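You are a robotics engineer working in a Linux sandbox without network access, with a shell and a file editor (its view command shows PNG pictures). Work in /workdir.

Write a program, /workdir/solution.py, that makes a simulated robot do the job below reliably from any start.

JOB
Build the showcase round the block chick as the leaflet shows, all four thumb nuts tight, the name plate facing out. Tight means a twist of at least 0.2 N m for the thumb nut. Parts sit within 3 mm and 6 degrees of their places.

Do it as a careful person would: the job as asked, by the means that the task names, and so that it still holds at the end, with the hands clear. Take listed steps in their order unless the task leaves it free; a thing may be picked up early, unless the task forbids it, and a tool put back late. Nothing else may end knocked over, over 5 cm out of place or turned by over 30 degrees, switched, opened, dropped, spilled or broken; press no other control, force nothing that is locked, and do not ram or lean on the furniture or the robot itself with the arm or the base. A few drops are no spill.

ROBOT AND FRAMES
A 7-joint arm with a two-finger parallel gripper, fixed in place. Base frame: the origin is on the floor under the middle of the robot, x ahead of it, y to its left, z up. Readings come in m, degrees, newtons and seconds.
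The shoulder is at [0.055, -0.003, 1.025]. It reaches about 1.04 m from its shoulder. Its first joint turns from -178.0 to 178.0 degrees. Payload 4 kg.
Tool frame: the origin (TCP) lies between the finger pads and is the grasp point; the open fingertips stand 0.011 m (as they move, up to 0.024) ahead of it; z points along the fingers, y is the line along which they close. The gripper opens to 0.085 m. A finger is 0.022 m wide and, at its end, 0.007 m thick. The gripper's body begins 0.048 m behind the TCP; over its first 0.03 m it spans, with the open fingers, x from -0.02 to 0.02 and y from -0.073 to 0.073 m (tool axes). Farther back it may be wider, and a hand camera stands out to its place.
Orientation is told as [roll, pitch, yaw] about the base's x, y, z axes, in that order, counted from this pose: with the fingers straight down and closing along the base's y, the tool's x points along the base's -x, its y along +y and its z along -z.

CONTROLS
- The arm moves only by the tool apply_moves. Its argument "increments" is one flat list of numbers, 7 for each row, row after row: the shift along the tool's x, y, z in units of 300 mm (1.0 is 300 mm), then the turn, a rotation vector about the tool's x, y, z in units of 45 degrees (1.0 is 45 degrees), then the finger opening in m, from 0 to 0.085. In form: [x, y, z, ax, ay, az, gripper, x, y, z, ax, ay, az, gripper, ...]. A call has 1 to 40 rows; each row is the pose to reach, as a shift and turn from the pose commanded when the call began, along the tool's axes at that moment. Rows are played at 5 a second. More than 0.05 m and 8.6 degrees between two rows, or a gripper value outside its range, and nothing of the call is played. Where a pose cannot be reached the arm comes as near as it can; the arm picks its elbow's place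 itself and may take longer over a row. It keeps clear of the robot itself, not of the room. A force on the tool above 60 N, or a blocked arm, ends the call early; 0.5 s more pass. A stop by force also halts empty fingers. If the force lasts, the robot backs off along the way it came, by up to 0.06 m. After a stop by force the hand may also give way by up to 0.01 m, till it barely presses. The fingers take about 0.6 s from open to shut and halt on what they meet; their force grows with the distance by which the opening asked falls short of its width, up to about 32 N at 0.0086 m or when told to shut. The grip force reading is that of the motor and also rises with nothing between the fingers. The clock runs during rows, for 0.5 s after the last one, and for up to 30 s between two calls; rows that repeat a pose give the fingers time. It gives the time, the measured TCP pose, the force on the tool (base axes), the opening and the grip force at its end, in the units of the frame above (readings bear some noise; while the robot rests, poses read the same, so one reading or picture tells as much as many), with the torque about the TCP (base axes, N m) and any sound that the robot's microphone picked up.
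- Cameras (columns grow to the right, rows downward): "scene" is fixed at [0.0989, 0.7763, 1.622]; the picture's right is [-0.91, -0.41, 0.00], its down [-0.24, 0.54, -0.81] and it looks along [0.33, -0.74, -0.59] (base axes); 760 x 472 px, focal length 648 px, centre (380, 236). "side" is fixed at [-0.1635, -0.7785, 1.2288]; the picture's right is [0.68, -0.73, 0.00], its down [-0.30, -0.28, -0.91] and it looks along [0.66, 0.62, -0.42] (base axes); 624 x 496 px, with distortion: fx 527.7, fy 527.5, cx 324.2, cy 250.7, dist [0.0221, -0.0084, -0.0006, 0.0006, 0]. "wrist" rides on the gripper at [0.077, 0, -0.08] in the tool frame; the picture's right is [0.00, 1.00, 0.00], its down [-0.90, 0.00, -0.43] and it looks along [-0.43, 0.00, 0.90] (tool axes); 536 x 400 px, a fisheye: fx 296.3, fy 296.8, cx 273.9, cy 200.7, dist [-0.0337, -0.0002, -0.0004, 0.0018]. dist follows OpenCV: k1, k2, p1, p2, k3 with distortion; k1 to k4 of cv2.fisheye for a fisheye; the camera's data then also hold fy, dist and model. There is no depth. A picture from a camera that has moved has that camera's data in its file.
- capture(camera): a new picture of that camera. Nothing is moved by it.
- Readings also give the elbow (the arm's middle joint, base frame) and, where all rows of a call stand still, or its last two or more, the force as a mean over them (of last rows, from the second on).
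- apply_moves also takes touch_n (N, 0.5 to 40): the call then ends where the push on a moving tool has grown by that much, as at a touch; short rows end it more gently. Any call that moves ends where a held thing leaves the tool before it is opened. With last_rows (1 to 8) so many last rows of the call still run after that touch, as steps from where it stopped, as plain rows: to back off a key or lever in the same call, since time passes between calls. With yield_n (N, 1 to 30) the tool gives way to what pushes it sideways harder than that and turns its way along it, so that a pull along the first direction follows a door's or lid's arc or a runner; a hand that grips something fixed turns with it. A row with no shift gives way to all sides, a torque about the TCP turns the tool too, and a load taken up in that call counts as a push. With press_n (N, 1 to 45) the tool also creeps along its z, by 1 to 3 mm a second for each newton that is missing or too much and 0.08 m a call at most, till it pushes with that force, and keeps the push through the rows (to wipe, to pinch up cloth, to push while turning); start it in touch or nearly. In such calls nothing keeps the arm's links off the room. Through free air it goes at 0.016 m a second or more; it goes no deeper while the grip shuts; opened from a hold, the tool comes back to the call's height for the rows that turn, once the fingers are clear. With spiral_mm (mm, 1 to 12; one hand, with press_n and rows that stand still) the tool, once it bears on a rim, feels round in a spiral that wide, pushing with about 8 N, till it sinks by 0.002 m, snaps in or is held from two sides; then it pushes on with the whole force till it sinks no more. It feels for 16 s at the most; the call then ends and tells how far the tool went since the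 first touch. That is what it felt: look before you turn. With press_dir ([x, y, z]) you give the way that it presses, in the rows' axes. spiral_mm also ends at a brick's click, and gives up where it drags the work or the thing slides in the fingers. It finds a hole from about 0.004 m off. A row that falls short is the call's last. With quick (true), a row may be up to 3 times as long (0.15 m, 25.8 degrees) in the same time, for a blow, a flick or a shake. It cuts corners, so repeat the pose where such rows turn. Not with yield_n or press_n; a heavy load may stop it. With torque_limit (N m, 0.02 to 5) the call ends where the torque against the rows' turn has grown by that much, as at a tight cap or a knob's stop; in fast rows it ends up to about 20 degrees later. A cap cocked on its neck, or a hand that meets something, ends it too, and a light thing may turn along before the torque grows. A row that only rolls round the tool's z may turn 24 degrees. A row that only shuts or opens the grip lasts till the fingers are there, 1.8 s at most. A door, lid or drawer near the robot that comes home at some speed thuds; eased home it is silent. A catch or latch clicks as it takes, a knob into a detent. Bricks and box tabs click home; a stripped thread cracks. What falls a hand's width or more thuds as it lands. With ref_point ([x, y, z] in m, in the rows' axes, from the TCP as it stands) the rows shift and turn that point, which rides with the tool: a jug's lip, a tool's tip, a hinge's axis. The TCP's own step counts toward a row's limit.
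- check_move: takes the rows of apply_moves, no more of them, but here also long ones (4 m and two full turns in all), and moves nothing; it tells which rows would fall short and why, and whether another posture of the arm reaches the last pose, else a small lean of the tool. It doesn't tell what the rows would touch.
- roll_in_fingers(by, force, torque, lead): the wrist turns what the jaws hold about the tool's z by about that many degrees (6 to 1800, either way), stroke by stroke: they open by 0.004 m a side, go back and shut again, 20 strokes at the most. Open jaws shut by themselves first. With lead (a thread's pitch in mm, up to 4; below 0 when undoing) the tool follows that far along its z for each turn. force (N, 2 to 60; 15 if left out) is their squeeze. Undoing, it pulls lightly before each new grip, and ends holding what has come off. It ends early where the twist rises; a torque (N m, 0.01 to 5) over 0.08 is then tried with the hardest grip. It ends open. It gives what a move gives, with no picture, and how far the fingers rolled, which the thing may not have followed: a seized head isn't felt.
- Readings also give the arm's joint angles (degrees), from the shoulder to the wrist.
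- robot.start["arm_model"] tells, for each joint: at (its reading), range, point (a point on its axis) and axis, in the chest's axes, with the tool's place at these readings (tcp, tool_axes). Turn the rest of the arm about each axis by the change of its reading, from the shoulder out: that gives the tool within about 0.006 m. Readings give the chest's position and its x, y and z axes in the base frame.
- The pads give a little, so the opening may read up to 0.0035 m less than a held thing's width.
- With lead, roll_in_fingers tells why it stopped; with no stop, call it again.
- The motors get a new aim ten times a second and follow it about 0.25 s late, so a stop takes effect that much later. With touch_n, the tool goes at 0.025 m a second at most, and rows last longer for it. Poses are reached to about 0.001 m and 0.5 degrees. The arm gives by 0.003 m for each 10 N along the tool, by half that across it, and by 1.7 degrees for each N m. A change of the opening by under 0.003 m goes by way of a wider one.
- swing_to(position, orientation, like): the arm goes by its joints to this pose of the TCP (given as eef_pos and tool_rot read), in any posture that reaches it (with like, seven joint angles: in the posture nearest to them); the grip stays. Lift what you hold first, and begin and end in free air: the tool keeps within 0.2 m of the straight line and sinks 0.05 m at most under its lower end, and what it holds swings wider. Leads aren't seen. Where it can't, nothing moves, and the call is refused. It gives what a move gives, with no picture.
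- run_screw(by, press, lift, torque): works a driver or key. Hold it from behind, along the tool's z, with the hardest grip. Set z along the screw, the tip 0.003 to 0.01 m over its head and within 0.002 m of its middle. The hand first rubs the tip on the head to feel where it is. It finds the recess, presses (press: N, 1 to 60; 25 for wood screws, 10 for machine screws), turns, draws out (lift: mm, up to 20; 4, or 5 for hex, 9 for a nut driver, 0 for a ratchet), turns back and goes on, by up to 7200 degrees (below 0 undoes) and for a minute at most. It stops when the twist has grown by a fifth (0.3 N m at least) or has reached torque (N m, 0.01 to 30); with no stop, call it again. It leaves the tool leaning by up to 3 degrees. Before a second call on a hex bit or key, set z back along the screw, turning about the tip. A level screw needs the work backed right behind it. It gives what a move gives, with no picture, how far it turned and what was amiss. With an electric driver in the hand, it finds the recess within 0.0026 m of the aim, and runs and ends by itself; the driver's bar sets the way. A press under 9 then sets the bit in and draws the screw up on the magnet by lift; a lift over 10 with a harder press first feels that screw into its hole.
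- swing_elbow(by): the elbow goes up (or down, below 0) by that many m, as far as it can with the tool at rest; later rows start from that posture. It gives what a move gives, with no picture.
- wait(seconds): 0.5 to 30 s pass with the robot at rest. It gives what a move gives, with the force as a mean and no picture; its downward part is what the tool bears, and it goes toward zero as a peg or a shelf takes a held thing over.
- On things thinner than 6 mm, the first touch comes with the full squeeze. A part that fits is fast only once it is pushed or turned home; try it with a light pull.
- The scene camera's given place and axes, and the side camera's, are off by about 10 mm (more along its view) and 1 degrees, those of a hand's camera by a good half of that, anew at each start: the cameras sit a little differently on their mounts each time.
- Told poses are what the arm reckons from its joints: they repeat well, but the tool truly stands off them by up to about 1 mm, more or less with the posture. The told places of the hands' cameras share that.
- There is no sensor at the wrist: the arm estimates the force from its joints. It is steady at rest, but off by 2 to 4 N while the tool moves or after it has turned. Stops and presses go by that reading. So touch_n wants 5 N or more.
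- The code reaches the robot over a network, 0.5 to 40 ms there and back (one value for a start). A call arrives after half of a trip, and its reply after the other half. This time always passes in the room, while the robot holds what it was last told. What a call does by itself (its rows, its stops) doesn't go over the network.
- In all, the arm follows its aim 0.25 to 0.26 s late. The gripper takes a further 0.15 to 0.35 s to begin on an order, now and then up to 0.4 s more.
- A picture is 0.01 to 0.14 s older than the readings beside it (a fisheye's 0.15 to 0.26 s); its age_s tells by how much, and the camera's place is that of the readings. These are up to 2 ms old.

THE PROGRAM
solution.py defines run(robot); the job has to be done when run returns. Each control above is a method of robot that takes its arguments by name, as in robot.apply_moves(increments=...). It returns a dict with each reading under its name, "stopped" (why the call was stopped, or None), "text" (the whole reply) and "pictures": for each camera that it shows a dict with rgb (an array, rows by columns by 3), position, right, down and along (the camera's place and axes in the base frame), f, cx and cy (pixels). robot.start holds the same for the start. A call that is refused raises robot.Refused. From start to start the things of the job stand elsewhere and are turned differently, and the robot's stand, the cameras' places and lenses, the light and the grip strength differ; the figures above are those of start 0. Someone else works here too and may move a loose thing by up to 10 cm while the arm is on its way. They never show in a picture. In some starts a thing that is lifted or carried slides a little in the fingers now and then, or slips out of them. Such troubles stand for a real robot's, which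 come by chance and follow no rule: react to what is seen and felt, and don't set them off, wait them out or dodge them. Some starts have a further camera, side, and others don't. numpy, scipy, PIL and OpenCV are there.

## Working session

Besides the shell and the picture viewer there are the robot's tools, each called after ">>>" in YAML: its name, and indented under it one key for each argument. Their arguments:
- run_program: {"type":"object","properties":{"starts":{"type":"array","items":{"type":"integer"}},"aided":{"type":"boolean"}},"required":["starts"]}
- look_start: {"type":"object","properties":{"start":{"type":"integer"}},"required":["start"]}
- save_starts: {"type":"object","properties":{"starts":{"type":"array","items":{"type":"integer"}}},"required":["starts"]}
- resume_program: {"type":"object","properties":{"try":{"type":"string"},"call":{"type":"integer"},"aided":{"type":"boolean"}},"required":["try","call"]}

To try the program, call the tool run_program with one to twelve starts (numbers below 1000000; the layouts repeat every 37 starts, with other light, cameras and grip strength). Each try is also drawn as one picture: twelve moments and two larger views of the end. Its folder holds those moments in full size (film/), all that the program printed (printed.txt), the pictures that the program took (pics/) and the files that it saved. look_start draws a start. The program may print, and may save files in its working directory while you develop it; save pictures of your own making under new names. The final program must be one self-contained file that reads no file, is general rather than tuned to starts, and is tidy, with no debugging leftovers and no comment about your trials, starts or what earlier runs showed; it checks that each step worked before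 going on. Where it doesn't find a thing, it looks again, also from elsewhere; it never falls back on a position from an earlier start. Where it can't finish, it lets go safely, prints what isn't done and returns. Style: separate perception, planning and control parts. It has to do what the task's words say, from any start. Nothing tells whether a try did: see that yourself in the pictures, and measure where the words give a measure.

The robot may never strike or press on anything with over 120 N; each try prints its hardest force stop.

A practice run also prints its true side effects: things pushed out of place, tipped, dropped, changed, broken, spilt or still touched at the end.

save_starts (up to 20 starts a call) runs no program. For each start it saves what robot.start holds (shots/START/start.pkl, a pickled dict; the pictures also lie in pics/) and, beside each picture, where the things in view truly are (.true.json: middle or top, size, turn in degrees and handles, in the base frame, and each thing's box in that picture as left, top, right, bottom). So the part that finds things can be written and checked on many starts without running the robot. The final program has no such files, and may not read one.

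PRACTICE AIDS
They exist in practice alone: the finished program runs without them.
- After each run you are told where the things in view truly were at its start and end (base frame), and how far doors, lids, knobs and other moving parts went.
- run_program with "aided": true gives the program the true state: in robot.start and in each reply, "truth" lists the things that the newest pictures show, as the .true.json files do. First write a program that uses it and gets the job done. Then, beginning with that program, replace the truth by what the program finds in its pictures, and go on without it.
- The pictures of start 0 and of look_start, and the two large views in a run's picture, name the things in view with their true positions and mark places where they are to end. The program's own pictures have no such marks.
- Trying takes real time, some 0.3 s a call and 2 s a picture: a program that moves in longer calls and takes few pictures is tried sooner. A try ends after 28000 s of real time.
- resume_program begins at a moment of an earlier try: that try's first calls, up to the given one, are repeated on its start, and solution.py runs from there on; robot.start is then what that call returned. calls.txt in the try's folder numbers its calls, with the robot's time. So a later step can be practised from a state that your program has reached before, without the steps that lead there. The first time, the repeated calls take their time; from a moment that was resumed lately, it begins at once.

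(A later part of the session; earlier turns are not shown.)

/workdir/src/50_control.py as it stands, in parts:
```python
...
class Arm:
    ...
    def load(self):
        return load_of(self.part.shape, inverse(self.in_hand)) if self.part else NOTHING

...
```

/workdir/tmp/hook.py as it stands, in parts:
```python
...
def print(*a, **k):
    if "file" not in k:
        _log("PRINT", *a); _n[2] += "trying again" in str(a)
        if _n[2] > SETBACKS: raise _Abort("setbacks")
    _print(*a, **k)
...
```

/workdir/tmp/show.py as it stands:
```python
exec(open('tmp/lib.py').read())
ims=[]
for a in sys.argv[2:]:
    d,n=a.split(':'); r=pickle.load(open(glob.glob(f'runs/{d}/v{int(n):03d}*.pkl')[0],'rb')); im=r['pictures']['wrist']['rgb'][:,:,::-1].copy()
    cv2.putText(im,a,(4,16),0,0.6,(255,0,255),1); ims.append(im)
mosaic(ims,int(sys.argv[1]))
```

>>> run_program:
  starts: [1,6,9,10,12,16,17,18,19,21]
  aided: true

```text
start 1: the program ran to its end; ended at 872 s after 370 calls; force stops 0; side effects: none; picture: runs/018_start1/film.png
truly, at the start (base frame, m): showcase base middle [0.58, 0.346, 0.816], turned -45.0 degrees; thrust bearing middle [0.462, 0.159, 0.745], turned 43.0 degrees; red turntable middle [0.724, 0.01, 0.762], turned 77.0 degrees; block chick middle [0.64, 0.099, 0.776], turned 116.0 degrees; showcase lid middle [0.806, 0.163, 0.765], turned -45.0 degrees; slotted post middle [0.364, 0.371, 0.799], turned -45.0 degrees; clear pane middle [0.279, 0.477, 0.797], turned -45.0 degrees; slotted post middle [0.414, 0.421, 0.799], turned -45.0 degrees; clear pane middle [0.322, 0.52, 0.797], turned -45.0 degrees; slotted post middle [0.463, 0.47, 0.799], turned -45.0 degrees; clear pane middle [0.364, 0.562, 0.797], turned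 -45.0 degrees; slotted post middle [0.513, 0.52, 0.799], turned -45.0 degrees; clear pane middle [0.407, 0.605, 0.797], turned -45.0 degrees; name plate middle [0.742, 0.297, 0.763], turned -45.0 degrees; thumb nut middle [0.257, 0.451, 0.756], turned 92.0 degrees; thumb nut middle [0.326, 0.297, 0.747], turned 67.0 degrees
truly, at the end (base frame, m): showcase base middle [0.546, 0.346, 0.816], turned -40.0 degrees; thrust bearing middle [0.462, 0.159, 0.745], turned 43.0 degrees; red turntable middle [0.724, 0.01, 0.762], turned 77.0 degrees; block chick middle [0.64, 0.099, 0.776], turned 116.0 degrees; showcase lid middle [0.806, 0.163, 0.765], turned -45.0 degrees; slotted post middle [0.649, 0.362, 0.817], turned -41.0 degrees; clear pane middle [0.279, 0.477, 0.797], turned -45.0 degrees; slotted post middle [0.392, 0.367, 0.76], turned 164.0 degrees; clear pane middle [0.322, 0.52, 0.797], turned -45.0 degrees; slotted post middle [0.463, 0.47, 0.799], turned -45.0 degrees; clear pane middle [0.364, 0.562, 0.797], turned -45.0 degrees; slotted post middle [0.513, 0.52, 0.799], turned -45.0 degrees; clear pane middle [0.407, 0.605, 0.797], turned -45.0 degrees; name plate middle [0.742, 0.297, 0.763], turned -45.0 degrees; thumb nut middle [0.257, 0.451, 0.756], turned 92.0 degrees; thumb nut middle [0.326, 0.297, 0.747], turned 67.0 degrees
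post: the arm doesn't get there; trying again
post: the arm doesn't get there; trying again
post: the arm doesn't get there; trying again
post: the arm doesn't get there; trying again
post: the arm doesn't get there; trying again
post: the arm doesn't get there; trying again
post: the arm doesn't get there; trying again
ABORT time

start 6: the program ran to its end; ended at 752 s after 403 calls; force stops 0; side effects: none; picture: runs/018_start6/film.png
truly, at the start (base frame, m): showcase base middle [0.58, 0.346, 0.816], turned -45.0 degrees; thrust bearing middle [0.501, 0.231, 0.754], turned 55.0 degrees; red turntable middle [0.711, 0.039, 0.762], turned -45.0 degrees; block chick middle [0.7, 0.25, 0.776], turned -37.0 degrees; showcase lid middle [0.806, 0.163, 0.765], turned -45.0 degrees; slotted post middle [0.364, 0.371, 0.799], turned -45.0 degrees; clear pane middle [0.279, 0.477, 0.797], turned -45.0 degrees; slotted post middle [0.414, 0.421, 0.799], turned -45.0 degrees; clear pane middle [0.322, 0.52, 0.797], turned -45.0 degrees; slotted post middle [0.463, 0.47, 0.799], turned -45.0 degrees; clear pane middle [0.364, 0.562, 0.797], turned -45.0 degrees; slotted post middle [0.513, 0.52, 0.799], turned -45.0 degrees; clear pane middle [0.407, 0.605, 0.797], turned -45.0 degrees; name plate middle [0.742, 0.297, 0.763], turned -45.0 degrees; thumb nut middle [0.618, 0.17, 0.756], turned -148.0 degrees; thumb nut middle [0.206, 0.42, 0.747], turned -110.0 degrees
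truly, at the end (base frame, m): showcase base middle [0.546, 0.336, 0.816], turned -44.0 degrees; thrust bearing middle [0.649, 0.118, 0.754], turned 40.0 degrees; red turntable middle [0.711, 0.039, 0.762], turned -45.0 degrees; block chick middle [0.7, 0.25, 0.776], turned -37.0 degrees; showcase lid middle [0.806, 0.163, 0.765], turned -45.0 degrees; slotted post middle [0.649, 0.346, 0.817], turned -43.0 degrees; clear pane middle [0.602, 0.298, 0.819], turned -134.0 degrees; slotted post middle [0.55, 0.44, 0.817], turned -44.0 degrees; clear pane middle [0.599, 0.393, 0.819], turned -43.0 degrees; slotted post middle [0.456, 0.341, 0.817], turned -43.0 degrees; clear pane middle [0.502, 0.391, 0.819], turned -133.0 degrees; slotted post middle [0.555, 0.247, 0.817], turned 136.0 degrees; clear pane middle [0.505, 0.295, 0.819], turned -43.0 degrees; name plate middle [0.742, 0.297, 0.763], turned -45.0 degrees; thumb nut middle [0.618, 0.17, 0.756], turned -148.0 degrees; thumb nut middle [0.207, 0.42, 0.747], turned -109.0 degrees
post: it has slid in the fingers; trying again
pane: the arm doesn't get there; trying again
Not in place or not tight: bearing, turntable, chick, lid, nut, nut, nut, nut, name plate.

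start 9: the program ran to its end; ended at 666 s after 332 calls; force stops 0; side effects: none; picture: runs/018_start9/film.png
truly, at the start (base frame, m): showcase base middle [0.544, 0.382, 0.816], turned -45.0 degrees; thrust bearing middle [0.416, 0.32, 0.754], turned 38.0 degrees; red turntable middle [0.675, 0.074, 0.762], turned -45.0 degrees; block chick middle [0.655, 0.29, 0.776], turned 3.0 degrees; showcase lid middle [0.771, 0.198, 0.765], turned -45.0 degrees; slotted post middle [0.329, 0.407, 0.799], turned -45.0 degrees; clear pane middle [0.244, 0.513, 0.797], turned -45.0 degrees; slotted post middle [0.378, 0.456, 0.799], turned -45.0 degrees; clear pane middle [0.286, 0.555, 0.797], turned -45.0 degrees; slotted post middle [0.428, 0.506, 0.799], turned -45.0 degrees; clear pane middle [0.329, 0.598, 0.797], turned -45.0 degrees; slotted post middle [0.477, 0.555, 0.799], turned -45.0 degrees; clear pane middle [0.371, 0.64, 0.797], turned -45.0 degrees; name plate middle [0.707, 0.332, 0.763], turned -45.0 degrees; thumb nut middle [0.511, 0.123, 0.747], turned -123.0 degrees; thumb nut middle [0.168, 0.462, 0.747], turned -162.0 degrees
truly, at the end (base frame, m): showcase base middle [0.498, 0.394, 0.816], turned -50.0 degrees; thrust bearing middle [0.604, 0.145, 0.754], turned 0.0 degrees; red turntable middle [0.688, 0.048, 0.762], turned -45.0 degrees; block chick middle [0.655, 0.288, 0.776], turned 3.0 degrees; showcase lid middle [0.771, 0.198, 0.765], turned -45.0 degrees; slotted post middle [0.668, 0.346, 0.76], turned -137.0 degrees; clear pane middle [0.244, 0.513, 0.797], turned -45.0 degrees; slotted post middle [0.378, 0.456, 0.799], turned -45.0 degrees; clear pane middle [0.286, 0.555, 0.797], turned -45.0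 degrees; slotted post middle [0.428, 0.506, 0.799], turned -45.0 degrees; clear pane middle [0.329, 0.598, 0.797], turned -45.0 degrees; slotted post middle [0.477, 0.555, 0.799], turned -45.0 degrees; clear pane middle [0.371, 0.64, 0.797], turned -45.0 degrees; name plate middle [0.707, 0.332, 0.763], turned -45.0 degrees; thumb nut middle [0.511, 0.123, 0.747], turned -123.0 degrees; thumb nut middle [0.168, 0.462, 0.747], turned -162.0 degrees
post: it has slid in the fingers; trying again
post: it isn't in its place; trying again
post: it lies where the fingers can't get at it; trying again
post: it lies where the fingers can't get at it; trying again
post: it lies where the fingers can't get at it; trying again
post: it lies where the fingers can't get at it; trying again
post: it lies where the fingers can't get at it; trying again
post: it lies where the fingers can't get at it; trying again
Stopped: the post went wrong 8 times.
Not in place or not tight: bearing, turntable, chick, post, post, post, post, pane, pane, pane, pane, lid, nut, nut, nut, nut, name plate.

start 10: the program ran to its end; ended at 550 s after 301 calls; force stops 0; side effects: none; picture: runs/018_start10/film.png
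truly, at the start (base frame, m): showcase base middle [0.505, -0.015, 0.816], turned -90.0 degrees; thrust bearing middle [0.294, -0.194, 0.745], turned -55.0 degrees; red turntable middle [0.38, -0.325, 0.762], turned -90.0 degrees; block chick middle [0.503, -0.179, 0.776], turned 16.0 degrees; showcase lid middle [0.535, -0.305, 0.765], turned -90.0 degrees; slotted post middle [0.37, 0.155, 0.799], turned -90.0 degrees; clear pane middle [0.385, 0.29, 0.797], turned -90.0 degrees; slotted post middle [0.44, 0.155, 0.799], turned -90.0 degrees; clear pane middle [0.445, 0.29, 0.797], turned -90.0 degrees; slotted post middle [0.51, 0.155, 0.799], turned -90.0 degrees; clear pane middle [0.505, 0.29, 0.797], turned -90.0 degrees; slotted post middle [0.58, 0.155, 0.799], turned -90.0 degrees; clear pane middle [0.565, 0.29, 0.797], turned -90.0 degrees; name plate middle [0.585, -0.165, 0.763], turned -90.0 degrees; thumb nut middle [0.333, 0.063, 0.756], turned 123.0 degrees; thumb nut middle [0.403, -0.151, 0.756], turned 1.0 degrees
truly, at the end (base frame, m): showcase base middle [0.512, 0.005, 0.816], turned -89.0 degrees; thrust bearing middle [0.294, -0.194, 0.745], turned -55.0 degrees; red turntable middle [0.38, -0.325, 0.762], turned -90.0 degrees; block chick middle [0.503, -0.179, 0.776], turned 16.0 degrees; showcase lid middle [0.535, -0.305, 0.765], turned -90.0 degrees; slotted post middle [0.592, -0.062, 0.817], turned -91.0 degrees; clear pane middle [0.525, -0.062, 0.819], turned -179.0 degrees; slotted post middle [0.59, 0.075, 0.817], turned -89.0 degrees; clear pane middle [0.592, 0.005, 0.819], turned -89.0 degrees; slotted post middle [0.453, 0.072, 0.817], turned -90.0 degrees; clear pane middle [0.521, 0.074, 0.819], turned -179.0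 degrees; slotted post middle [0.456, -0.064, 0.817], turned -179.0 degrees; clear pane middle [0.455, 0.004, 0.819], turned -89.0 degrees; name plate middle [0.585, -0.165, 0.763], turned -90.0 degrees; thumb nut middle [0.333, 0.063, 0.756], turned 123.0 degrees; thumb nut middle [0.403, -0.151, 0.756], turned 1.0 degrees
Not in place or not tight: bearing, turntable, chick, lid, nut, nut, nut, nut, name plate.

start 12: the program ran to its end; ended at 484 s after 281 calls; force stops 0; side effects: none; picture: runs/018_start12/film.png
truly, at the start (base frame, m): showcase base middle [0.58, 0.346, 0.816], turned -45.0 degrees; thrust bearing middle [0.613, 0.081, 0.754], turned -78.0 degrees; red turntable middle [0.711, 0.039, 0.762], turned -45.0 degrees; block chick middle [0.696, 0.217, 0.776], turned 133.0 degrees; showcase lid middle [0.806, 0.163, 0.765], turned -45.0 degrees; slotted post middle [0.364, 0.371, 0.799], turned -45.0 degrees; clear pane middle [0.279, 0.477, 0.797], turned -45.0 degrees; slotted post middle [0.414, 0.421, 0.799], turned -45.0 degrees; clear pane middle [0.322, 0.52, 0.797], turned -45.0 degrees; slotted post middle [0.463, 0.47, 0.799], turned -45.0 degrees; clear pane middle [0.364, 0.562, 0.797], turned -45.0 degrees; slotted post middle [0.513, 0.52, 0.799], turned -45.0 degrees; clear pane middle [0.407, 0.605, 0.797], turned -45.0 degrees; name plate middle [0.742, 0.297, 0.763], turned -45.0 degrees; thumb nut middle [0.514, 0.45, 0.756], turned -113.0 degrees; thumb nut middle [0.321, 0.294, 0.747], turned -111.0 degrees
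truly, at the end (base frame, m): showcase base middle [0.549, 0.338, 0.816], turned -43.0 degrees; thrust bearing middle [0.613, 0.081, 0.754], turned -78.0 degrees; red turntable middle [0.711, 0.039, 0.762], turned -45.0 degrees; block chick middle [0.696, 0.217, 0.776], turned 133.0 degrees; showcase lid middle [0.806, 0.163, 0.765], turned -45.0 degrees; slotted post middle [0.652, 0.349, 0.817], turned -43.0 degrees; clear pane middle [0.606, 0.299, 0.819], turned -133.0 degrees; slotted post middle [0.553, 0.442, 0.817], turned -44.0 degrees; clear pane middle [0.602, 0.396, 0.819], turned -43.0 degrees; slotted post middle [0.459, 0.343, 0.817], turned -43.0 degrees; clear pane middle [0.507, 0.393, 0.819], turned -134.0 degrees; slotted post middle [0.559, 0.249, 0.817], turned -43.0 degrees; clear pane middle [0.509, 0.297, 0.819], turned -43.0 degrees; name plate middle [0.742, 0.297, 0.763], turned -45.0 degrees; thumb nut middle [0.629, 0.162, 0.756], turned -143.0 degrees; thumb nut middle [0.321, 0.294, 0.747], turned -111.0 degrees
pane: it isn't where it was; trying again
Not in place or not tight: bearing, turntable, chick, lid, nut, nut, nut, nut, name plate.

start 16: the program ran to its end; ended at 507 s after 274 calls; force stops 0; side effects: none; picture: runs/018_start16/film.png
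truly, at the start (base frame, m): showcase base middle [0.544, 0.24, 0.816], turned -45.0 degrees; thrust bearing middle [0.373, 0.109, 0.745], turned -119.0 degrees; red turntable middle [0.675, -0.067, 0.762], turned -45.0 degrees; block chick middle [0.58, 0.078, 0.776], turned -115.0 degrees; showcase lid middle [0.771, 0.057, 0.765], turned -45.0 degrees; slotted post middle [0.329, 0.265, 0.799], turned -45.0 degrees; clear pane middle [0.244, 0.371, 0.797], turned -45.0 degrees; slotted post middle [0.378, 0.315, 0.799], turned -45.0 degrees; clear pane middle [0.286, 0.414, 0.797], turned -45.0 degrees; slotted post middle [0.428, 0.364, 0.799], turned -45.0 degrees; clear pane middle [0.329, 0.456, 0.797], turned -45.0 degrees; slotted post middle [0.477, 0.414, 0.799], turned -45.0 degrees; clear pane middle [0.371, 0.499, 0.797], turned -45.0 degrees; name plate middle [0.707, 0.191, 0.763], turned -45.0 degrees; thumb nut middle [0.201, 0.333, 0.756], turned 67.0 degrees; thumb nut middle [0.445, 0.089, 0.756], turned -25.0 degrees
truly, at the end (base frame, m): showcase base middle [0.534, 0.248, 0.816], turned -44.0 degrees; thrust bearing middle [0.373, 0.109, 0.745], turned -119.0 degrees; red turntable middle [0.675, -0.067, 0.762], turned -45.0 degrees; block chick middle [0.58, 0.078, 0.776], turned -115.0 degrees; showcase lid middle [0.771, 0.057, 0.765], turned -45.0 degrees; slotted post middle [0.638, 0.256, 0.817], turned -44.0 degrees; clear pane middle [0.589, 0.207, 0.819], turned -134.0 degrees; slotted post middle [0.541, 0.351, 0.817], turned -44.0 degrees; clear pane middle [0.589, 0.304, 0.819], turned -44.0 degrees; slotted post middle [0.444, 0.253, 0.817], turned 135.0 degrees; clear pane middle [0.494, 0.303, 0.819], turned -134.0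 degrees; slotted post middle [0.542, 0.158, 0.817], turned -42.0 degrees; clear pane middle [0.493, 0.206, 0.819], turned -45.0 degrees; name plate middle [0.707, 0.191, 0.763], turned -45.0 degrees; thumb nut middle [0.201, 0.333, 0.756], turned 67.0 degrees; thumb nut middle [0.445, 0.089, 0.756], turned -25.0 degrees
Not in place or not tight: bearing, turntable, chick, lid, nut, nut, nut, nut, name plate.

start 17: the program ran to its end; ended at 622 s after 325 calls; force stops 0; side effects: none; picture: runs/018_start17/film.png
truly, at the start (base frame, m): showcase base middle [0.502, -0.035, 0.816], turned 169.0 degrees; thrust bearing middle [0.351, -0.177, 0.754], turned 85.0 degrees; red turntable middle [0.373, -0.401, 0.762], turned -142.0 degrees; block chick middle [0.484, -0.215, 0.776], turned -90.0 degrees; showcase lid middle [0.535, -0.355, 0.765], turned -90.0 degrees; slotted post middle [0.37, 0.105, 0.799], turned -90.0 degrees; clear pane middle [0.385, 0.24, 0.797], turned -90.0 degrees; slotted post middle [0.44, 0.105, 0.799], turned -90.0 degrees; clear pane middle [0.445, 0.24, 0.797], turned -90.0 degrees; slotted post middle [0.51, 0.105, 0.799], turned -90.0 degrees; clear pane middle [0.505, 0.24, 0.797], turned -90.0 degrees; slotted post middle [0.58, 0.105, 0.799], turned -90.0 degrees; clear pane middle [0.565, 0.24, 0.797], turned -90.0 degrees; name plate middle [0.585, -0.215, 0.763], turned -90.0 degrees; thumb nut middle [0.289, -0.132, 0.747], turned -127.0 degrees; thumb nut middle [0.428, -0.203, 0.756], turned 29.0 degrees
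truly, at the end (base frame, m): showcase base middle [0.47, -0.03, 0.816], turned 166.0 degrees; thrust bearing middle [0.351, -0.177, 0.754], turned 85.0 degrees; red turntable middle [0.373, -0.401, 0.762], turned -142.0 degrees; block chick middle [0.484, -0.215, 0.776], turned -90.0 degrees; showcase lid middle [0.535, -0.355, 0.765], turned -90.0 degrees; slotted post middle [0.385, -0.089, 0.817], turned -104.0 degrees; clear pane middle [0.402, -0.023, 0.819], turned -104.0 degrees; slotted post middle [0.518, -0.122, 0.817], turned -104.0 degrees; clear pane middle [0.452, -0.105, 0.819], turned 166.0 degrees; slotted post middle [0.55, 0.011, 0.817], turned -103.0 degrees; clear pane middle [0.534, -0.055, 0.819], turned -104.0 degrees; slotted post middle [0.418, 0.043, 0.817], turned -14.0 degrees; clear pane middle [0.485, 0.027, 0.819], turned 166.0 degrees; name plate middle [0.585, -0.215, 0.763], turned -90.0 degrees; thumb nut middle [0.289, -0.132, 0.747], turned -127.0 degrees; thumb nut middle [0.428, -0.203, 0.756], turned 29.0 degrees
Not in place or not tight: bearing, turntable, chick, lid, nut, nut, nut, nut, name plate.

start 18: the program ran to its end; ended at 559 s after 307 calls; force stops 0; side effects: none; picture: runs/018_start18/film.png
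truly, at the start (base frame, m): showcase base middle [0.505, -0.115, 0.816], turned -90.0 degrees; thrust bearing middle [0.39, -0.291, 0.754], turned 5.0 degrees; red turntable middle [0.379, -0.403, 0.762], turned 107.0 degrees; block chick middle [0.355, -0.224, 0.776], turned -178.0 degrees; showcase lid middle [0.535, -0.405, 0.765], turned -90.0 degrees; slotted post middle [0.37, 0.055, 0.799], turned -90.0 degrees; clear pane middle [0.385, 0.19, 0.797], turned -90.0 degrees; slotted post middle [0.44, 0.055, 0.799], turned -90.0 degrees; clear pane middle [0.445, 0.19, 0.797], turned -90.0 degrees; slotted post middle [0.51, 0.055, 0.799], turned -90.0 degrees; clear pane middle [0.505, 0.19, 0.797], turned -90.0 degrees; slotted post middle [0.58, 0.055, 0.799], turned -90.0 degrees; clear pane middle [0.565, 0.19, 0.797], turned -90.0 degrees; name plate middle [0.585, -0.265, 0.763], turned -90.0 degrees; thumb nut middle [0.283, -0.256, 0.747], turned -50.0 degrees; thumb nut middle [0.519, 0.006, 0.756], turned 143.0 degrees
truly, at the end (base frame, m): showcase base middle [0.503, -0.099, 0.816], turned -89.0 degrees; thrust bearing middle [0.39, -0.291, 0.754], turned 5.0 degrees; red turntable middle [0.379, -0.403, 0.762], turned 107.0 degrees; block chick middle [0.355, -0.224, 0.776], turned -178.0 degrees; showcase lid middle [0.535, -0.405, 0.765], turned -90.0 degrees; slotted post middle [0.582, -0.166, 0.817], turned -90.0 degrees; clear pane middle [0.515, -0.167, 0.819], turned 0.0 degrees; slotted post middle [0.58, -0.03, 0.817], turned -90.0 degrees; clear pane middle [0.582, -0.098, 0.819], turned -89.0 degrees; slotted post middle [0.443, -0.031, 0.817], turned -179.0 degrees; clear pane middle [0.512, -0.029, 0.819], turned -179.0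 degrees; slotted post middle [0.445, -0.168, 0.817], turned -88.0 degrees; clear pane middle [0.443, -0.098, 0.819], turned -89.0 degrees; name plate middle [0.585, -0.265, 0.763], turned -90.0 degrees; thumb nut middle [0.283, -0.256, 0.747], turned -50.0 degrees; thumb nut middle [0.514, -0.264, 0.756], turned 114.0 degrees
pane: it isn't where it was; trying again
Not in place or not tight: bearing, turntable, chick, lid, nut, nut, nut, nut, name plate.

start 19: the program ran to its end; ended at 515 s after 272 calls; force stops 0; side effects: none; picture: runs/018_start19/film.png
truly, at the start (base frame, m): showcase base middle [0.509, 0.346, 0.816], turned -45.0 degrees; thrust bearing middle [0.429, 0.127, 0.745], turned 163.0 degrees; red turntable middle [0.636, 0.027, 0.762], turned -44.0 degrees; block chick middle [0.522, 0.124, 0.776], turned 122.0 degrees; showcase lid middle [0.735, 0.163, 0.765], turned -45.0 degrees; slotted post middle [0.293, 0.371, 0.799], turned -45.0 degrees; clear pane middle [0.209, 0.477, 0.797], turned -45.0 degrees; slotted post middle [0.343, 0.421, 0.799], turned -45.0 degrees; clear pane middle [0.251, 0.52, 0.797], turned -45.0 degrees; slotted post middle [0.392, 0.47, 0.799], turned -45.0 degrees; clear pane middle [0.293, 0.562, 0.797], turned -45.0 degrees; slotted post middle [0.442, 0.52, 0.799], turned -45.0 degrees; clear pane middle [0.336, 0.605, 0.797], turned -45.0 degrees; name plate middle [0.672, 0.297, 0.763], turned -45.0 degrees; thumb nut middle [0.152, 0.391, 0.747], turned -123.0 degrees; thumb nut middle [0.375, 0.396, 0.756], turned -148.0 degrees
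truly, at the end (base frame, m): showcase base middle [0.494, 0.347, 0.816], turned -44.0 degrees; thrust bearing middle [0.429, 0.127, 0.745], turned 163.0 degrees; red turntable middle [0.636, 0.027, 0.762], turned -44.0 degrees; block chick middle [0.522, 0.124, 0.776], turned 122.0 degrees; showcase lid middle [0.735, 0.163, 0.765], turned -45.0 degrees; slotted post middle [0.598, 0.355, 0.817], turned -46.0 degrees; clear pane middle [0.549, 0.306, 0.819], turned -135.0 degrees; slotted post middle [0.5, 0.451, 0.817], turned -44.0 degrees; clear pane middle [0.549, 0.405, 0.819], turned -44.0 degrees; slotted post middle [0.405, 0.353, 0.817], turned 47.0 degrees; clear pane middle [0.452, 0.402, 0.819], turned -134.0 degrees; slotted post middle [0.502, 0.258, 0.817], turned -45.0 degrees; clear pane middle [0.454, 0.306, 0.819], turned -45.0 degrees; name plate middle [0.672, 0.297, 0.763], turned -45.0 degrees; thumb nut middle [0.152, 0.391, 0.747], turned -123.0 degrees; thumb nut middle [0.375, 0.396, 0.756], turned -148.0 degrees
Not in place or not tight: bearing, turntable, chick, lid, nut, nut, nut, nut, name plate.

start 21: the program ran to its end; ended at 526 s after 283 calls; force stops 0; side effects: none; picture: runs/018_start21/film.png
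truly, at the start (base frame, m): showcase base middle [0.474, 0.311, 0.816], turned -45.0 degrees; thrust bearing middle [0.479, 0.11, 0.754], turned -132.0 degrees; red turntable middle [0.605, 0.004, 0.762], turned -45.0 degrees; block chick middle [0.587, 0.221, 0.776], turned 124.0 degrees; showcase lid middle [0.7, 0.127, 0.765], turned -45.0 degrees; slotted post middle [0.258, 0.336, 0.799], turned -45.0 degrees; clear pane middle [0.173, 0.442, 0.797], turned -45.0 degrees; slotted post middle [0.308, 0.385, 0.799], turned -45.0 degrees; clear pane middle [0.216, 0.484, 0.797], turned -45.0 degrees; slotted post middle [0.357, 0.435, 0.799], turned -45.0 degrees; clear pane middle [0.258, 0.527, 0.797], turned -45.0 degrees; slotted post middle [0.407, 0.484, 0.799], turned -45.0 degrees; clear pane middle [0.301, 0.569, 0.797], turned -45.0 degrees; name plate middle [0.636, 0.262, 0.763], turned -45.0 degrees; thumb nut middle [0.426, 0.066, 0.747], turned 73.0 degrees; thumb nut middle [0.199, 0.275, 0.747], turned 132.0 degrees
truly, at the end (base frame, m): showcase base middle [0.449, 0.303, 0.816], turned -44.0 degrees; thrust bearing middle [0.479, 0.11, 0.754], turned -132.0 degrees; red turntable middle [0.605, 0.004, 0.762], turned -45.0 degrees; block chick middle [0.587, 0.22, 0.776], turned 124.0 degrees; showcase lid middle [0.7, 0.127, 0.765], turned -45.0 degrees; slotted post middle [0.553, 0.312, 0.817], turned -134.0 degrees; clear pane middle [0.506, 0.264, 0.819], turned -134.0 degrees; slotted post middle [0.454, 0.406, 0.817], turned -44.0 degrees; clear pane middle [0.504, 0.358, 0.819], turned -44.0 degrees; slotted post middle [0.36, 0.308, 0.817], turned -45.0 degrees; clear pane middle [0.407, 0.357, 0.819], turned -134.0 degrees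; slotted post middle [0.458, 0.214, 0.817], turned -43.0 degrees; clear pane middle [0.409, 0.26, 0.819], turned -44.0 degrees; name plate middle [0.636, 0.262, 0.763], turned -45.0 degrees; thumb nut middle [0.426, 0.066, 0.747], turned 73.0 degrees; thumb nut middle [0.198, 0.275, 0.747], turned 132.0 degrees
pane: it has slid in the fingers; trying again
Not in place or not tight: bearing, turntable, chick, lid, nut, nut, nut, nut, name plate.
```

```bash
cd /workdir; grep -v survey runs/018_start1/log.txt | cut -c1-210 | sed -n '14,60p'
```

```text
  72.9 c44   v17 hand post q0.78/72 n10 tool d[-0.3  0.  -0.1] r[ 0.   0.1 -0.1] ERR[ 0.2 -0.5  0.1] dy0.7
  79.3 c45    sink to -2.0: -0.3
  79.3 c46   v18 hand post q0.81/68 n10 tool d[-0.4 -0.1 -0.1] r[-0.1 -0.1  0.1] ERR[-0.1 -1.2 -0.6] dy0.5
  79.3 c46    lower True post
  82.3 c49   v19 confirm base True q0.82/146 d [-0.2  0.   0. ] ERR[-0.1 -0.3 -0.4] dy-0.4
  82.3 c49   v19 sight post q1.00/55 [ 0.4 -0.2 -0. ] ERR[-0.4 -1.2 -0.4] dy0.3
  82.3 c49 GRASP post lean 0 at [ 0.  -0.  89.5] open 40
  85.2 c51   v20 confirm post True q1.00/60 d [ 0.1 -0.7  0. ] ERR[-0.6 -0.9 -0.4] dy-0.4
  89.7 c54    held 22.0 g28.2
  93.0 c56 DROP post 318.62230157137935
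  95.6 c58 SEARCH post [412.6 432.8 790.2] y46.2 t17.7
 141.5 c90 FOUND True post [415.8 411.8 759.7] y102.2 t90.1 ERR[ 0.5  0.6 -0.4] dy28.2 TILT90
 141.5 c90 MOUNT post cpu 48 real 284
 141.5 c90 PICK_UP
 141.5 c90 PINCH tip [ 1.7  0.  78. ] lean 47 askew 0 tilt 43 roll 29 open 45
 141.5 c90 GRASP post lean 47 at [-15.4   0.   94.1] open 45
 141.5 c91    > apply 10 {} [354.9 292.9 888.7] [  -0.2   43.2 -117.8] F [-0.8  0.6 -0.9] Tz -0.03 o45.2 g0.0 J [ -18  145 -143   28  175]   
 175.9 c91 SWING [352.7 292.1 818.5] y-117.7 t136.7 [354.9 292.9 888.7] y-117.7 t136.8
 175.9 c92    > apply 3 {} [354.4 292.7 923. ] [  -0.1   43.2 -117.7] F [-0.2  1.3  0.6] Tz -0.2 o45.2 g0.0 J [ -24  142 -128   21  157]   
 177.0 c93    > swing 0 {} [352.7 292.4 972.6] [   0.    43.3 -117.8] F [ 0.6  1.4 -0.3] Tz -0.08 o45.2 g0.0 J [-80 137 -49   0  77]   
 182.5 c94    > apply 4 {} [352.3 292.4 922.4] [   0.4   43.4 -117.3] F [ 0.5 -1.   0.6] Tz 0.14 o45.2 g0.0 J [-75 142 -43 -20  76]   
 184.0 c95    > apply 7 {} [354.7 292.7 871.5] [   0.1   43.3 -117.2] F [-0.7 -1.2 -0.1] Tz 0.15 o45.2 g0.0 J [-85 145 -53 -50  95]   
 185.7 c95 PRINT post: the arm doesn't get there; trying again
 185.7 c95 SEARCH post [415.8 411.8 759.7] y-117.7 t90.1
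 185.7 c96    > apply 7 {} [407.5 395.2 923.2] [   0.2   19.6 -117.2] F [-0.4 -0.3  0.1] Tz -0.12 o85.3 g0.0 J [ -82  101 -113  -61  142]   
 188.2 c96 SWING [407.  394.8 923.9] y-117.3 t160.0 [407.5 395.2 923.2] y-117.3 t160.4
 188.2 c97    > apply 2 {} [407.6 394.9 923.3] [   0.2   19.7 -117.2] F [-0.5  0.   0.5] Tz -0.19 o85.3 g0.2 J [ -82  101 -113  -61  142]   
 189.1 c98    > swing 0 {} [407.3 394.5 974. ] [  -0.2   20.1 -117.2] F [-0.8 -1.6  1.7] Tz -0.02 o85.3 g0.0 J [ 15  99 -18  43  31]   
 196.2 c99    > apply 4 {} [406.3 394.4 923.6] [   0.2   19.9 -117.5] F [-0.9  0.2  0.2] Tz -0.07 o85.3 g0.0 J [ 13 104 -20  35  34]   
 197.6 c100    > apply 2 {} [407.3 395.1 923.6] [   0.2   20.  -117.5] F [-1.4 -0.1 -0.4] Tz -0.12 o85.3 g0.0 J [ 13 104 -20  35  34]   
 198.5 c102    > apply 8 {} [487.3 435.3 945.5] [   0.    -5.  -162.3] F [-0.2  0.5  0.8] Tz 0.21 o85.3 g0.1 J [ 26  48 -22  89 -17]   
 200.7 c104    > apply 7 {} [427.  406.2 927. ] [  0.1   9.9 153. ] F [-0.3 -0.5 -0.2] Tz 0.12 o85.3 g0.0 J [ 44  79 -20  66 -62]   
 202.7 c106    > apply 9 {} [689.3 193.7 957.4] [  0.1  19.9 135.2] F [0.7 0.1 0.7] Tz -0.02 o85.3 g0.0 J [ 48  56 -20  73 -54]   
 205.8 c108    > apply 6 {} [ 650.1  232.9 1001.4] [  0.  -14.9 135. ] F [0.2 1.5 0.7] Tz 0.13 o85.3 g0.1 J [ 31  21 -40 111 -58]   
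 207.6 c110    > apply 10 {} [403.6 504.4 972. ] [ -0.3   4.9 154.6] F [ 1.5  0.3 -0.7] Tz -0.08 o85.3 g0.1 J [ 38  55 -23  83 -69]   
 211.0 c112    > apply 10 {} [322.4 511.5 961.2] [   0.3   14.9 -135. ] F [-0.3 -1.9  1. ] Tz 0.13 o85.3 g0.0 J [ 23  84  -9  53 -12]   
 213.7 c114    > apply 6 {} [476.4 384.9 966.4] [  -0.1    9.9 -134.9] F [ 0.4 -1.4  1.5] Tz 0.17 o85.3 g0.0 J [ 22  80 -14  60  14]   
 216.2 c116    > apply 6 {} [603.3 228.4 961.6] [   0.    15.  -135.2] F [ 0.4 -1.1 -0.3] Tz 0.11 o85.3 g0.0 J [ 20  80 -22  56  39]   
 218.0 c118    > apply 6 {} [743.9  86.2 960.9] [  -0.1   14.9 -135.3] F [ 2.1  0.1 -0.9] Tz 0.17 o85.3 g0.1 J [ 17  49 -25  74  51]   
 219.8 c120    > apply 12 {} [707.2 124.9 967.6] [  0.2  10.  -54.9] F [-1.1  1.3  0.9] Tz -0.2 o85.3 g0.1 J [  4  19 -13 104 117]   
 222.8 c122    > apply 9 {} [ 474.7  366.6 1000.4] [  0.1 -15.  -45. ] F [ 0.5 -1.4 -1.9] Tz -0.19 o85.3 g0.0 J [15 67  6 78 88]   
 225.3 c124    > apply 5 {} [387.3 497.7 960.6] [ -0.1  15.1 -45.3] F [-1.1  1.   0.6] Tz -0.32 o85.3 g0.0 J [  3  63 -17  75  91]   
 227.1 c126    > apply 5 {} [409.8 351.1 923.9] [ -0.1  19.9 -45.3] F [-1.4  1.1 -0.6] Tz -0.28 o85.3 g0.0 J [  1  86 -22  66 112]   
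 240.5 c128    > apply 8 {} [393.1 414.4 922.5] [  0.4  -5.  -90.3] F [0.3 1.1 0.3] Tz -0.11 o85.3 g0.0 J [ 21  75 -10  71  46]   
 242.7 c130    > apply 7 {} [391.8 367.4 923.2] [  -0.2    9.9 -135.4] F [ 0.2 -0.8  1.2] Tz -0.01 o85.3 g0.0 J [ 32  99 -20  48  14]   
 244.7 c131 FOUND True post [415.7 412.2 759.7] y-117.7 t90.4 ERR[ 0.5  0.9 -0.6] dy-11.7 TILT90
 244.7 c131 MOUNT post cpu 91 real 488
```

```bash
cd /workdir; grep -v survey runs/018_start9/log.txt | cut -c1-200 | sed -n '22,110p'
```

```text
 142.5 c85 PICK_UP
 142.5 c85 PINCH tip [ 1.2  0.  60.6] lean 63 askew 0 tilt 31 roll -80 open 34
 142.5 c85 GRASP post lean 63 at [22.2  0.  71.1] open 34
 142.5 c86    > apply 18 {} [389.9 309.2 832.9] [ 18.9 -25.4 122.2] F [ 1.2  1.2 -0.5] Tz 0.07 o33.6 g0.0 J [ 41  85 -48  87 -49]   
 176.6 c87   v34 confirm post True q0.86/42 d [-0.9  1.6  0. ] ERR[-0.4  1.3 -1.7] dy-0.5 TILT90
 176.6 c88    > apply 2 {} [381.5 312.6 820.9] [ 19.1 -25.7 122.1] F [ 1.7 -0.1  0.1] Tz 0.07 o33.6 g0.1 J [ 40  87 -49  85 -48]   
 177.6 c89    > apply 10 {'touch': 8} [359.3 320.7 782.7] [ 19.1 -25.7 122.2] F [-0.5  1.2 -0.4] Tz -0.03 o33.6 g0.0 J [ 38  91 -52  80 -46]   
 180.2 c90    > apply 1 {} [359.7 320.9 782.8] [ 18.9 -25.4 122.2] F [-1.1  0.9  2.2] Tz 0.01 o22.0 g42.5 J [ 39  91 -52  80 -46]   
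 181.4 c90    held 22.0 g42.5
 181.4 c91    > apply 12 {} [359.3 320.8 852.8] [ 18.9 -25.4 122.2] F [ 0.4 -0.5 -1.6] Tz -0.16 o22.0 g42.3 J [ 41  89 -48  85 -51]   
 184.3 c91 SET DOWN
 190.4 c93   v35 hand post q0.77/82 n10 tool d[-0.6 -0.  -0.1] r[0. 0. 0.] ERR[ 1.5  0.4 -1.5] dy-0.4
 190.4 c93    hover [550.9 197.1 748.5] y179.9 t0.0 tool tilt 64 J [ 88  67  64 141  -2 -42 -68]
 194.3 c94    sink to -1.5: -0.7
 198.1 c96 GRASP post lean 0 at [-0.   0.  89.5] open 40
 202.6 c97 SWING [550.9 197.1 898. ] y179.9 t180.0 [550.5 197.2 897.8] y179.8 t179.9
 203.7 c99    > swing 0 {} [551.  197.4 971.5] [   0.    -0.2 -180. ] F [ 2.4 -0.8 -1. ] Tz -0.04 o40.5 g0.1 J [ 11  75  -6  73 -17]   
 218.4 c102   v36 confirm post True q1.00/60 d [-0.9  0.5 -0. ] ERR[ 0.  -0.4 -0.5] dy0.6
 222.9 c105    held 22.0 g43.4
 226.5 c107   v37 hand post q0.96/76 n10 tool d[-0.3  0.3 17.9] r[-0.1 -0.  -0.4] ERR[ 0.2  0.2 -0.5] dy-0.7
 226.5 c107 PRINT post: it has slid in the fingers; trying again
 226.5 c107 SET DOWN
 228.7 c109   v38 hand post q0.97/76 n1 tool d[-0.1  0.1  0. ] r[ 0.1 -0.2 -0.2] ERR[ 0.7 -0.  -0.2] dy-1.0
 228.7 c109    hover [593.4 260.7 748.5] y-135.1 t0.0 tool tilt 0 J [26 45  0 65 -1 69 20]
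 232.5 c110    sink to -1.5: 0.4
 234.9 c112 SEARCH post [593.4 260.7 748.5] y-135.1 t0.0
 240.9 c118 FOUND False post [593.7 260.7 748.5] y134.9 t0.0 ERR[ 0.7 -0.3 -0.5] dy-1.1
 240.9 c118 MOUNT post cpu 79 real 441
 240.9 c118 GRASP post lean 0 at [-0.   0.  89.5] open 40
 243.0 c120   v42 confirm post True q1.00/60 d [-0.1 -0.2 -0. ] ERR[ 0.6 -0.5 -0.5] dy-0.3
 247.6 c123    held 22.0 g43.3
 250.9 c125   v43 hand post q0.91/75 n1 tool d[-0.3 -0.  -0.1] r[ 0.1  0.1 -0. ] ERR[ 0.2  0.8 -1. ] dy-0.3
 250.9 c125   v43 sight rod tip q0.69/16 [0.5 0.5 0. ] 
 254.4 c127    sink to 109.0: 109.4
 254.4 c128   v44 hand post q0.95/75 n1 tool d[ 0.3 -0.  -0. ] r[ 0.1  0.1 -0. ] ERR[-0.1 -0.1 -0.1] dy-0.2
 260.6 c129    sink to -2.0: -0.0
 260.6 c130   v45 hand post q0.94/70 n1 tool d[ 0.3 -0.2 -0.1] r[0.2 0.1 0.1] ERR[ 0.5  0.  -0.4] dy-0.2
 260.6 c130    lower True post
 263.2 c133   v46 confirm base False q0.37/177 d [2.6 2.3 0. ] ERR[ 15.6 -23.9  -0.5] dy5.7
 263.2 c133   v46 sight post best q0.24 NONE 
 265.1 c135   v47 confirm base False q0.33/175 d [-0.5  6.1  0. ] ERR[ 15.6 -23.9  -0.5] dy5.7
 265.1 c135   v47 sight post best q0.29 NONE 
 267.4 c137   v48 confirm base False q0.34/218 d [ 3.2  1.7 -0. ] ERR[ 15.6 -23.9  -0.5] dy5.7
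 267.4 c137   v48 sight post best q0.13 NONE 
 269.4 c139   v49 confirm base False q0.44/187 d [-2.7  7.7  0. ] ERR[ 15.6 -23.9  -0.5] dy5.7
 269.4 c139   v49 sight post best q0.13 NONE 
 269.4 c139 PRINT post: it isn't in its place; trying again
 269.4 c139 SEARCH post [617.2 379.  766.5] y135.7 t0.1
 314.4 c171 FOUND True post [702.9 309.5 759.4] y-47.2 t90.0 ERR[ 1.   0.2 -0.7] dy-0.2 TILT90
 314.4 c171 MOUNT post cpu 104 real 586
 314.4 c171 PICK_UP
 314.4 c171 PINCH none
 314.4 c171 PINCH none
 314.4 c171 PRINT post: it lies where the fingers can't get at it; trying again
 314.4 c171 SEARCH post [702.9 309.5 759.4] y-47.2 t90.0
 314.4 c172    > apply 3 {} [689.3 296.3 924. ] [   0.1   19.9 -135.1] F [-1.4  0.7  0.8] Tz -0.23 o85.1 g0.0 J [ 0 64 -9 52 28]   
 333.2 c174    > apply 8 {} [669.6 256.9 945. ] [  0.   -5.1 179.4] F [0.1 0.3 0.7] Tz -0.27 o85.1 g0.1 J [ 12  21 -13 102 -20]   
 335.3 c176    > apply 7 {} [702.6 296.3 926.1] [ -0.3  10.  134.7] F [-1.   2.6  0.4] Tz -0.09 o85.1 g0.0 J [ 23  25 -11  90 -69]   
 337.3 c178    > apply 4 {} [653.7 229.8 957.3] [ -0.1  20.2 134.8] F [-0.6  1.1 -0.8] Tz -0.18 o85.1 g0.1 J [ 29  60  -2  70 -68]   
 339.6 c180    > apply 6 {} [ 615.3  268.4 1001.4] [  0.3 -15.  134.8] F [ 0.9 -0.3  0.9] Tz -0.09 o85.1 g0.0 J [ 14  34 -24 102 -62]   
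 341.4 c182    > apply 10 {} [367.  539.3 971.8] [ -0.1   5.  155.1] F [-0.8 -0.3  0.1] Tz -0.2 o85.1 g0.1 J [ 18  50  -8  84 -81]   
 344.0 c184    > apply 10 {} [285.5 546.5 961.4] [  -0.1   15.2 -134.9] F [-0.7 -0.3  0.9] Tz -0.12 o85.1 g0.0 J [  2  80   7  54 -29]   
 346.6 c186    > apply 6 {} [441.4 419.9 966.8] [   0.    10.1 -135.1] F [-1.4  1.6 -0.7] Tz -0.18 o85.1 g0.1 J [ 1 80  0 59 -3]   
 348.3 c188    > apply 6 {} [568.1 263.5 961.5] [  -0.1   14.9 -135.4] F [-1.  -0.4 -1.6] Tz -0.17 o85.1 g0.2 J [-1 84 -6 52 23]   
 350.1 c190    > apply 6 {} [709.4 122.  962. ] [   0.1   15.  -135.1] F [-1.1  0.5  0.7] Tz -0.16 o85.1 g0.1 J [-2 59 -8 66 41]   
 351.9 c192    > apply 12 {} [701.7 163.7 966.7] [  0.    9.9 -55. ] F [-1.6  1.7 -0.1] Tz -0.09 o85.1 g0.0 J [-15  18   4 103 110]   
 354.9 c194    > apply 10 {} [ 439.3  402.4 1001.5] [ -0.1 -15.3 -44.8] F [-1.1  4.8 -1. ] Tz -0.14 o85.1 g0.1 J [-10  64  21  83  74]   
 357.6 c196    > apply 5 {} [350.3 532.2 961.5] [  0.1  15.1 -45.1] F [-1.5  2.4 -1.7] Tz -0.06 o85.1 g0.0 J [-22  61   0  73  75]   
 359.1 c198    > apply 10 {} [651.4 309.  923.4] [  0.6  19.7 -44.8] F [-2.3  2.9 -1.1] Tz 0.09 o85.1 g0.1 J [-22  15   2 103 109]   
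 372.8 c200    > apply 8 {} [635.3 372.  922.5] [  0.   -4.8 -90.2] F [-0.6  0.9 -0.7] Tz 0.09 o85.1 g0.0 J [ -5  14   9 101  55]   
 375.6 c202    > apply 7 {} [668.9 345.  922.6] [  -0.2    9.8 -135. ] F [-0.2  0.9 -0.7] Tz -0.1 o85.1 g0.0 J [-4 45  0 72 16]   
 377.5 c203 FOUND True post [703.2 309.2 759.7] y-47.4 t90.1 ERR[ 1.4 -0.  -0.4] dy-0.4 TILT90
 377.5 c203 MOUNT post cpu 133 real 684
 377.5 c203 PICK_UP
 377.5 c203 PINCH none
 377.5 c203 PINCH none
 377.5 c203 PRINT post: it lies where the fingers can't get at it; trying again
 377.5 c203 SEARCH post [703.2 309.2 759.7] y-47.4 t90.1
 377.5 c204    > apply 3 {} [689.4 295.3 924. ] [   0.2   19.9 -135. ] F [-0.8  0.3  0. ] Tz -0.1 o85.1 g0.0 J [-6 64 -4 52 25]   
 394.6 c206    > apply 8 {} [670.7 257.7 945.6] [   0.    -4.8 -179.8] F [1.9 1.5 0.7] Tz -0.21 o85.1 g0.1 J [  7  20  -8 102 -21]   
 396.8 c208    > apply 7 {} [702.7 296.3 926.3] [  0.1  10.  135. ] F [-0.3  2.1 -0.5] Tz -0.19 o85.1 g0.1 J [ 18  23  -7  91 -70]   
 398.7 c210    > apply 4 {} [653.6 229.4 956.6] [  0.1  19.9 135. ] F [-1.6 -0.1  0.3] Tz -0.05 o85.1 g0.1 J [ 24  60   2  70 -70]   
 400.9 c212    > apply 6 {} [ 615.5  268.5 1001.2] [  0.  -14.9 134.6] F [ 1.3 -0.7  0. ] Tz -0.12 o85.1 g0.0 J [  9  35 -21 100 -63]   
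 402.6 c214    > apply 10 {} [366.6 539.7 972.9] [  0.    5.1 154.9] F [0.6 0.6 0. ] Tz -0.08 o85.1 g0.1 J [ 12  50  -3  84 -84]   
 405.4 c216    > apply 10 {} [285.6 546.9 962.4] [  -0.1   15.1 -135.2] F [ 0.3  1.3 -1.2] Tz -0.19 o85.1 g0.1 J [ -4  79  11  55 -32]   
 407.9 c218    > apply 6 {} [442.  419.7 965.6] [  -0.3   10.2 -134.7] F [-2.  -0.7 -1.9] Tz -0.01 o85.1 g0.1 J [-5 80  4 59 -5]   
 409.6 c220    > apply 6 {} [568.3 263.5 961.2] [   0.2   15.  -134.9] F [-1.   1.1 -0.3] Tz -0.25 o85.1 g0.0 J [-7 84 -1 52 20]   
 411.5 c222    > apply 6 {} [709.6 122.2 960.9] [  -0.2   15.  -135.3] F [-2.2  0.6  0.3] Tz -0.2 o85.1 g0.0 J [-8 59 -4 65 38]   
 413.3 c224    > apply 12 {} [702.2 163.3 966.5] [  0.    9.9 -55.2] F [-2.7  2.6 -2. ] Tz -0.03 o85.1 g0.1 J [-20  17   8 104 110]   
```

```bash
cd /workdir; cat > tmp/trk.py <<'E'
import pickle,glob,numpy as np,sys
d,names=sys.argv[1],sys.argv[2].split(','); last={}
for f in sorted(glob.glob(f'runs/{d}/v*.pkl')):
    T=pickle.load(open(f,'rb'))['truth']; T=T['things'] if isinstance(T,dict) else T
    for t in T or []:
        if any(k in t['name'] for k in names):
            c=np.round(np.array(t['centre'])*1000); seen=last.setdefault(t['name'],[])
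            if not any(np.abs(c-s).max()<2 for s in seen): seen.append(c); print(f.split('/')[-1][:-4],t['name'],c,t['yaw'],t['tilt'])
E
python3 tmp/trk.py 018_start9 base,turntable; grep -v survey runs/018_start9/log.txt | cut -c1-180 | sed -n '1,21p'; python3 tmp/show.py 2 018_start9:37 018_start9:43 018_start9:44 018_start9:46
```

```text
v001_view_from showcase base [544. 382. 816.] -45.0 0
v001_view_from red turntable [675.  74. 762.] -45.0 0
v013_grasp red turntable [688.  48. 762.] -45.0 0
v014_view_from showcase base [513. 370. 816.] -44.0 0
v036_grasp showcase base [498. 394. 816.] -50.0 0
  22.4 c20 mount [ 6.6  1.2 -8.8] [-0.  -0.2 -0.4] tray [523.5 360.5 748.5] y-45.1 t0.0
  22.4 c20 RELOCATE bearing
  22.4 c20 GRASP bearing lean 0 at [ 0.   0.  24.4] open 59
  42.2 c22   v11 confirm bearing True q1.00/64 d [0.7 0.6 0. ] ERR[ 0.9  0.1 -0.5]
  47.3 c25    held 41.6 g43.0
  47.3 c25 SET DOWN
  51.6 c27   v12 hand bearing q1.00/46 n1 tool d[-0.7  0.  -0.6] r[-0.4  0.3 -0. ] ERR[ 0.4 -0.6 -0. ]
  51.6 c27    hover [603.9 144.  748.5] y-75.1 t0.0 tool tilt 0 J [ 35  51  39  80 -34  60  -5]
  55.4 c28    sink to -1.5: 0.7
  58.4 c30 GRASP base lean 0 at [ 0.   0.  48.8] open 30
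  62.1 c32   v13 confirm base True q0.93/177 d [ 0.  -0.4  0. ] ERR[ 1.2 -0.6 -0.5] dy-0.1
  66.5 c35    held 10.1 g43.0
  71.9 c38 SEARCH base [520.1 377.7 748.8] y-45.2 t0.4
  78.0 c44 FOUND False base [520.6 377.3 748.5] y-44.3 t0.0 ERR[ 0.6  0.1 -0.5] dy-0.3
  78.0 c44 GRASP post lean 0 at [ 0.   0.  89.5] open 40
  85.4 c46   v17 confirm post True q0.97/60 d [ 0.1 -0.8  0. ] ERR[ 0.1 -0.8 -0.5] dy0.1
  89.8 c49    held 22.0 g43.1
  93.4 c51 DROP post 236.48650929311327
  95.8 c53 SEARCH post [332.3 392.6 801.4] y-46.2 t18.6
 142.5 c85 FOUND True post [309.  368.7 761.4] y130.1 t90.2 ERR[ 0.6 -0.3 -1.7] dy-0.9 TILT90
 142.5 c85 MOUNT post cpu 49 real 265
```

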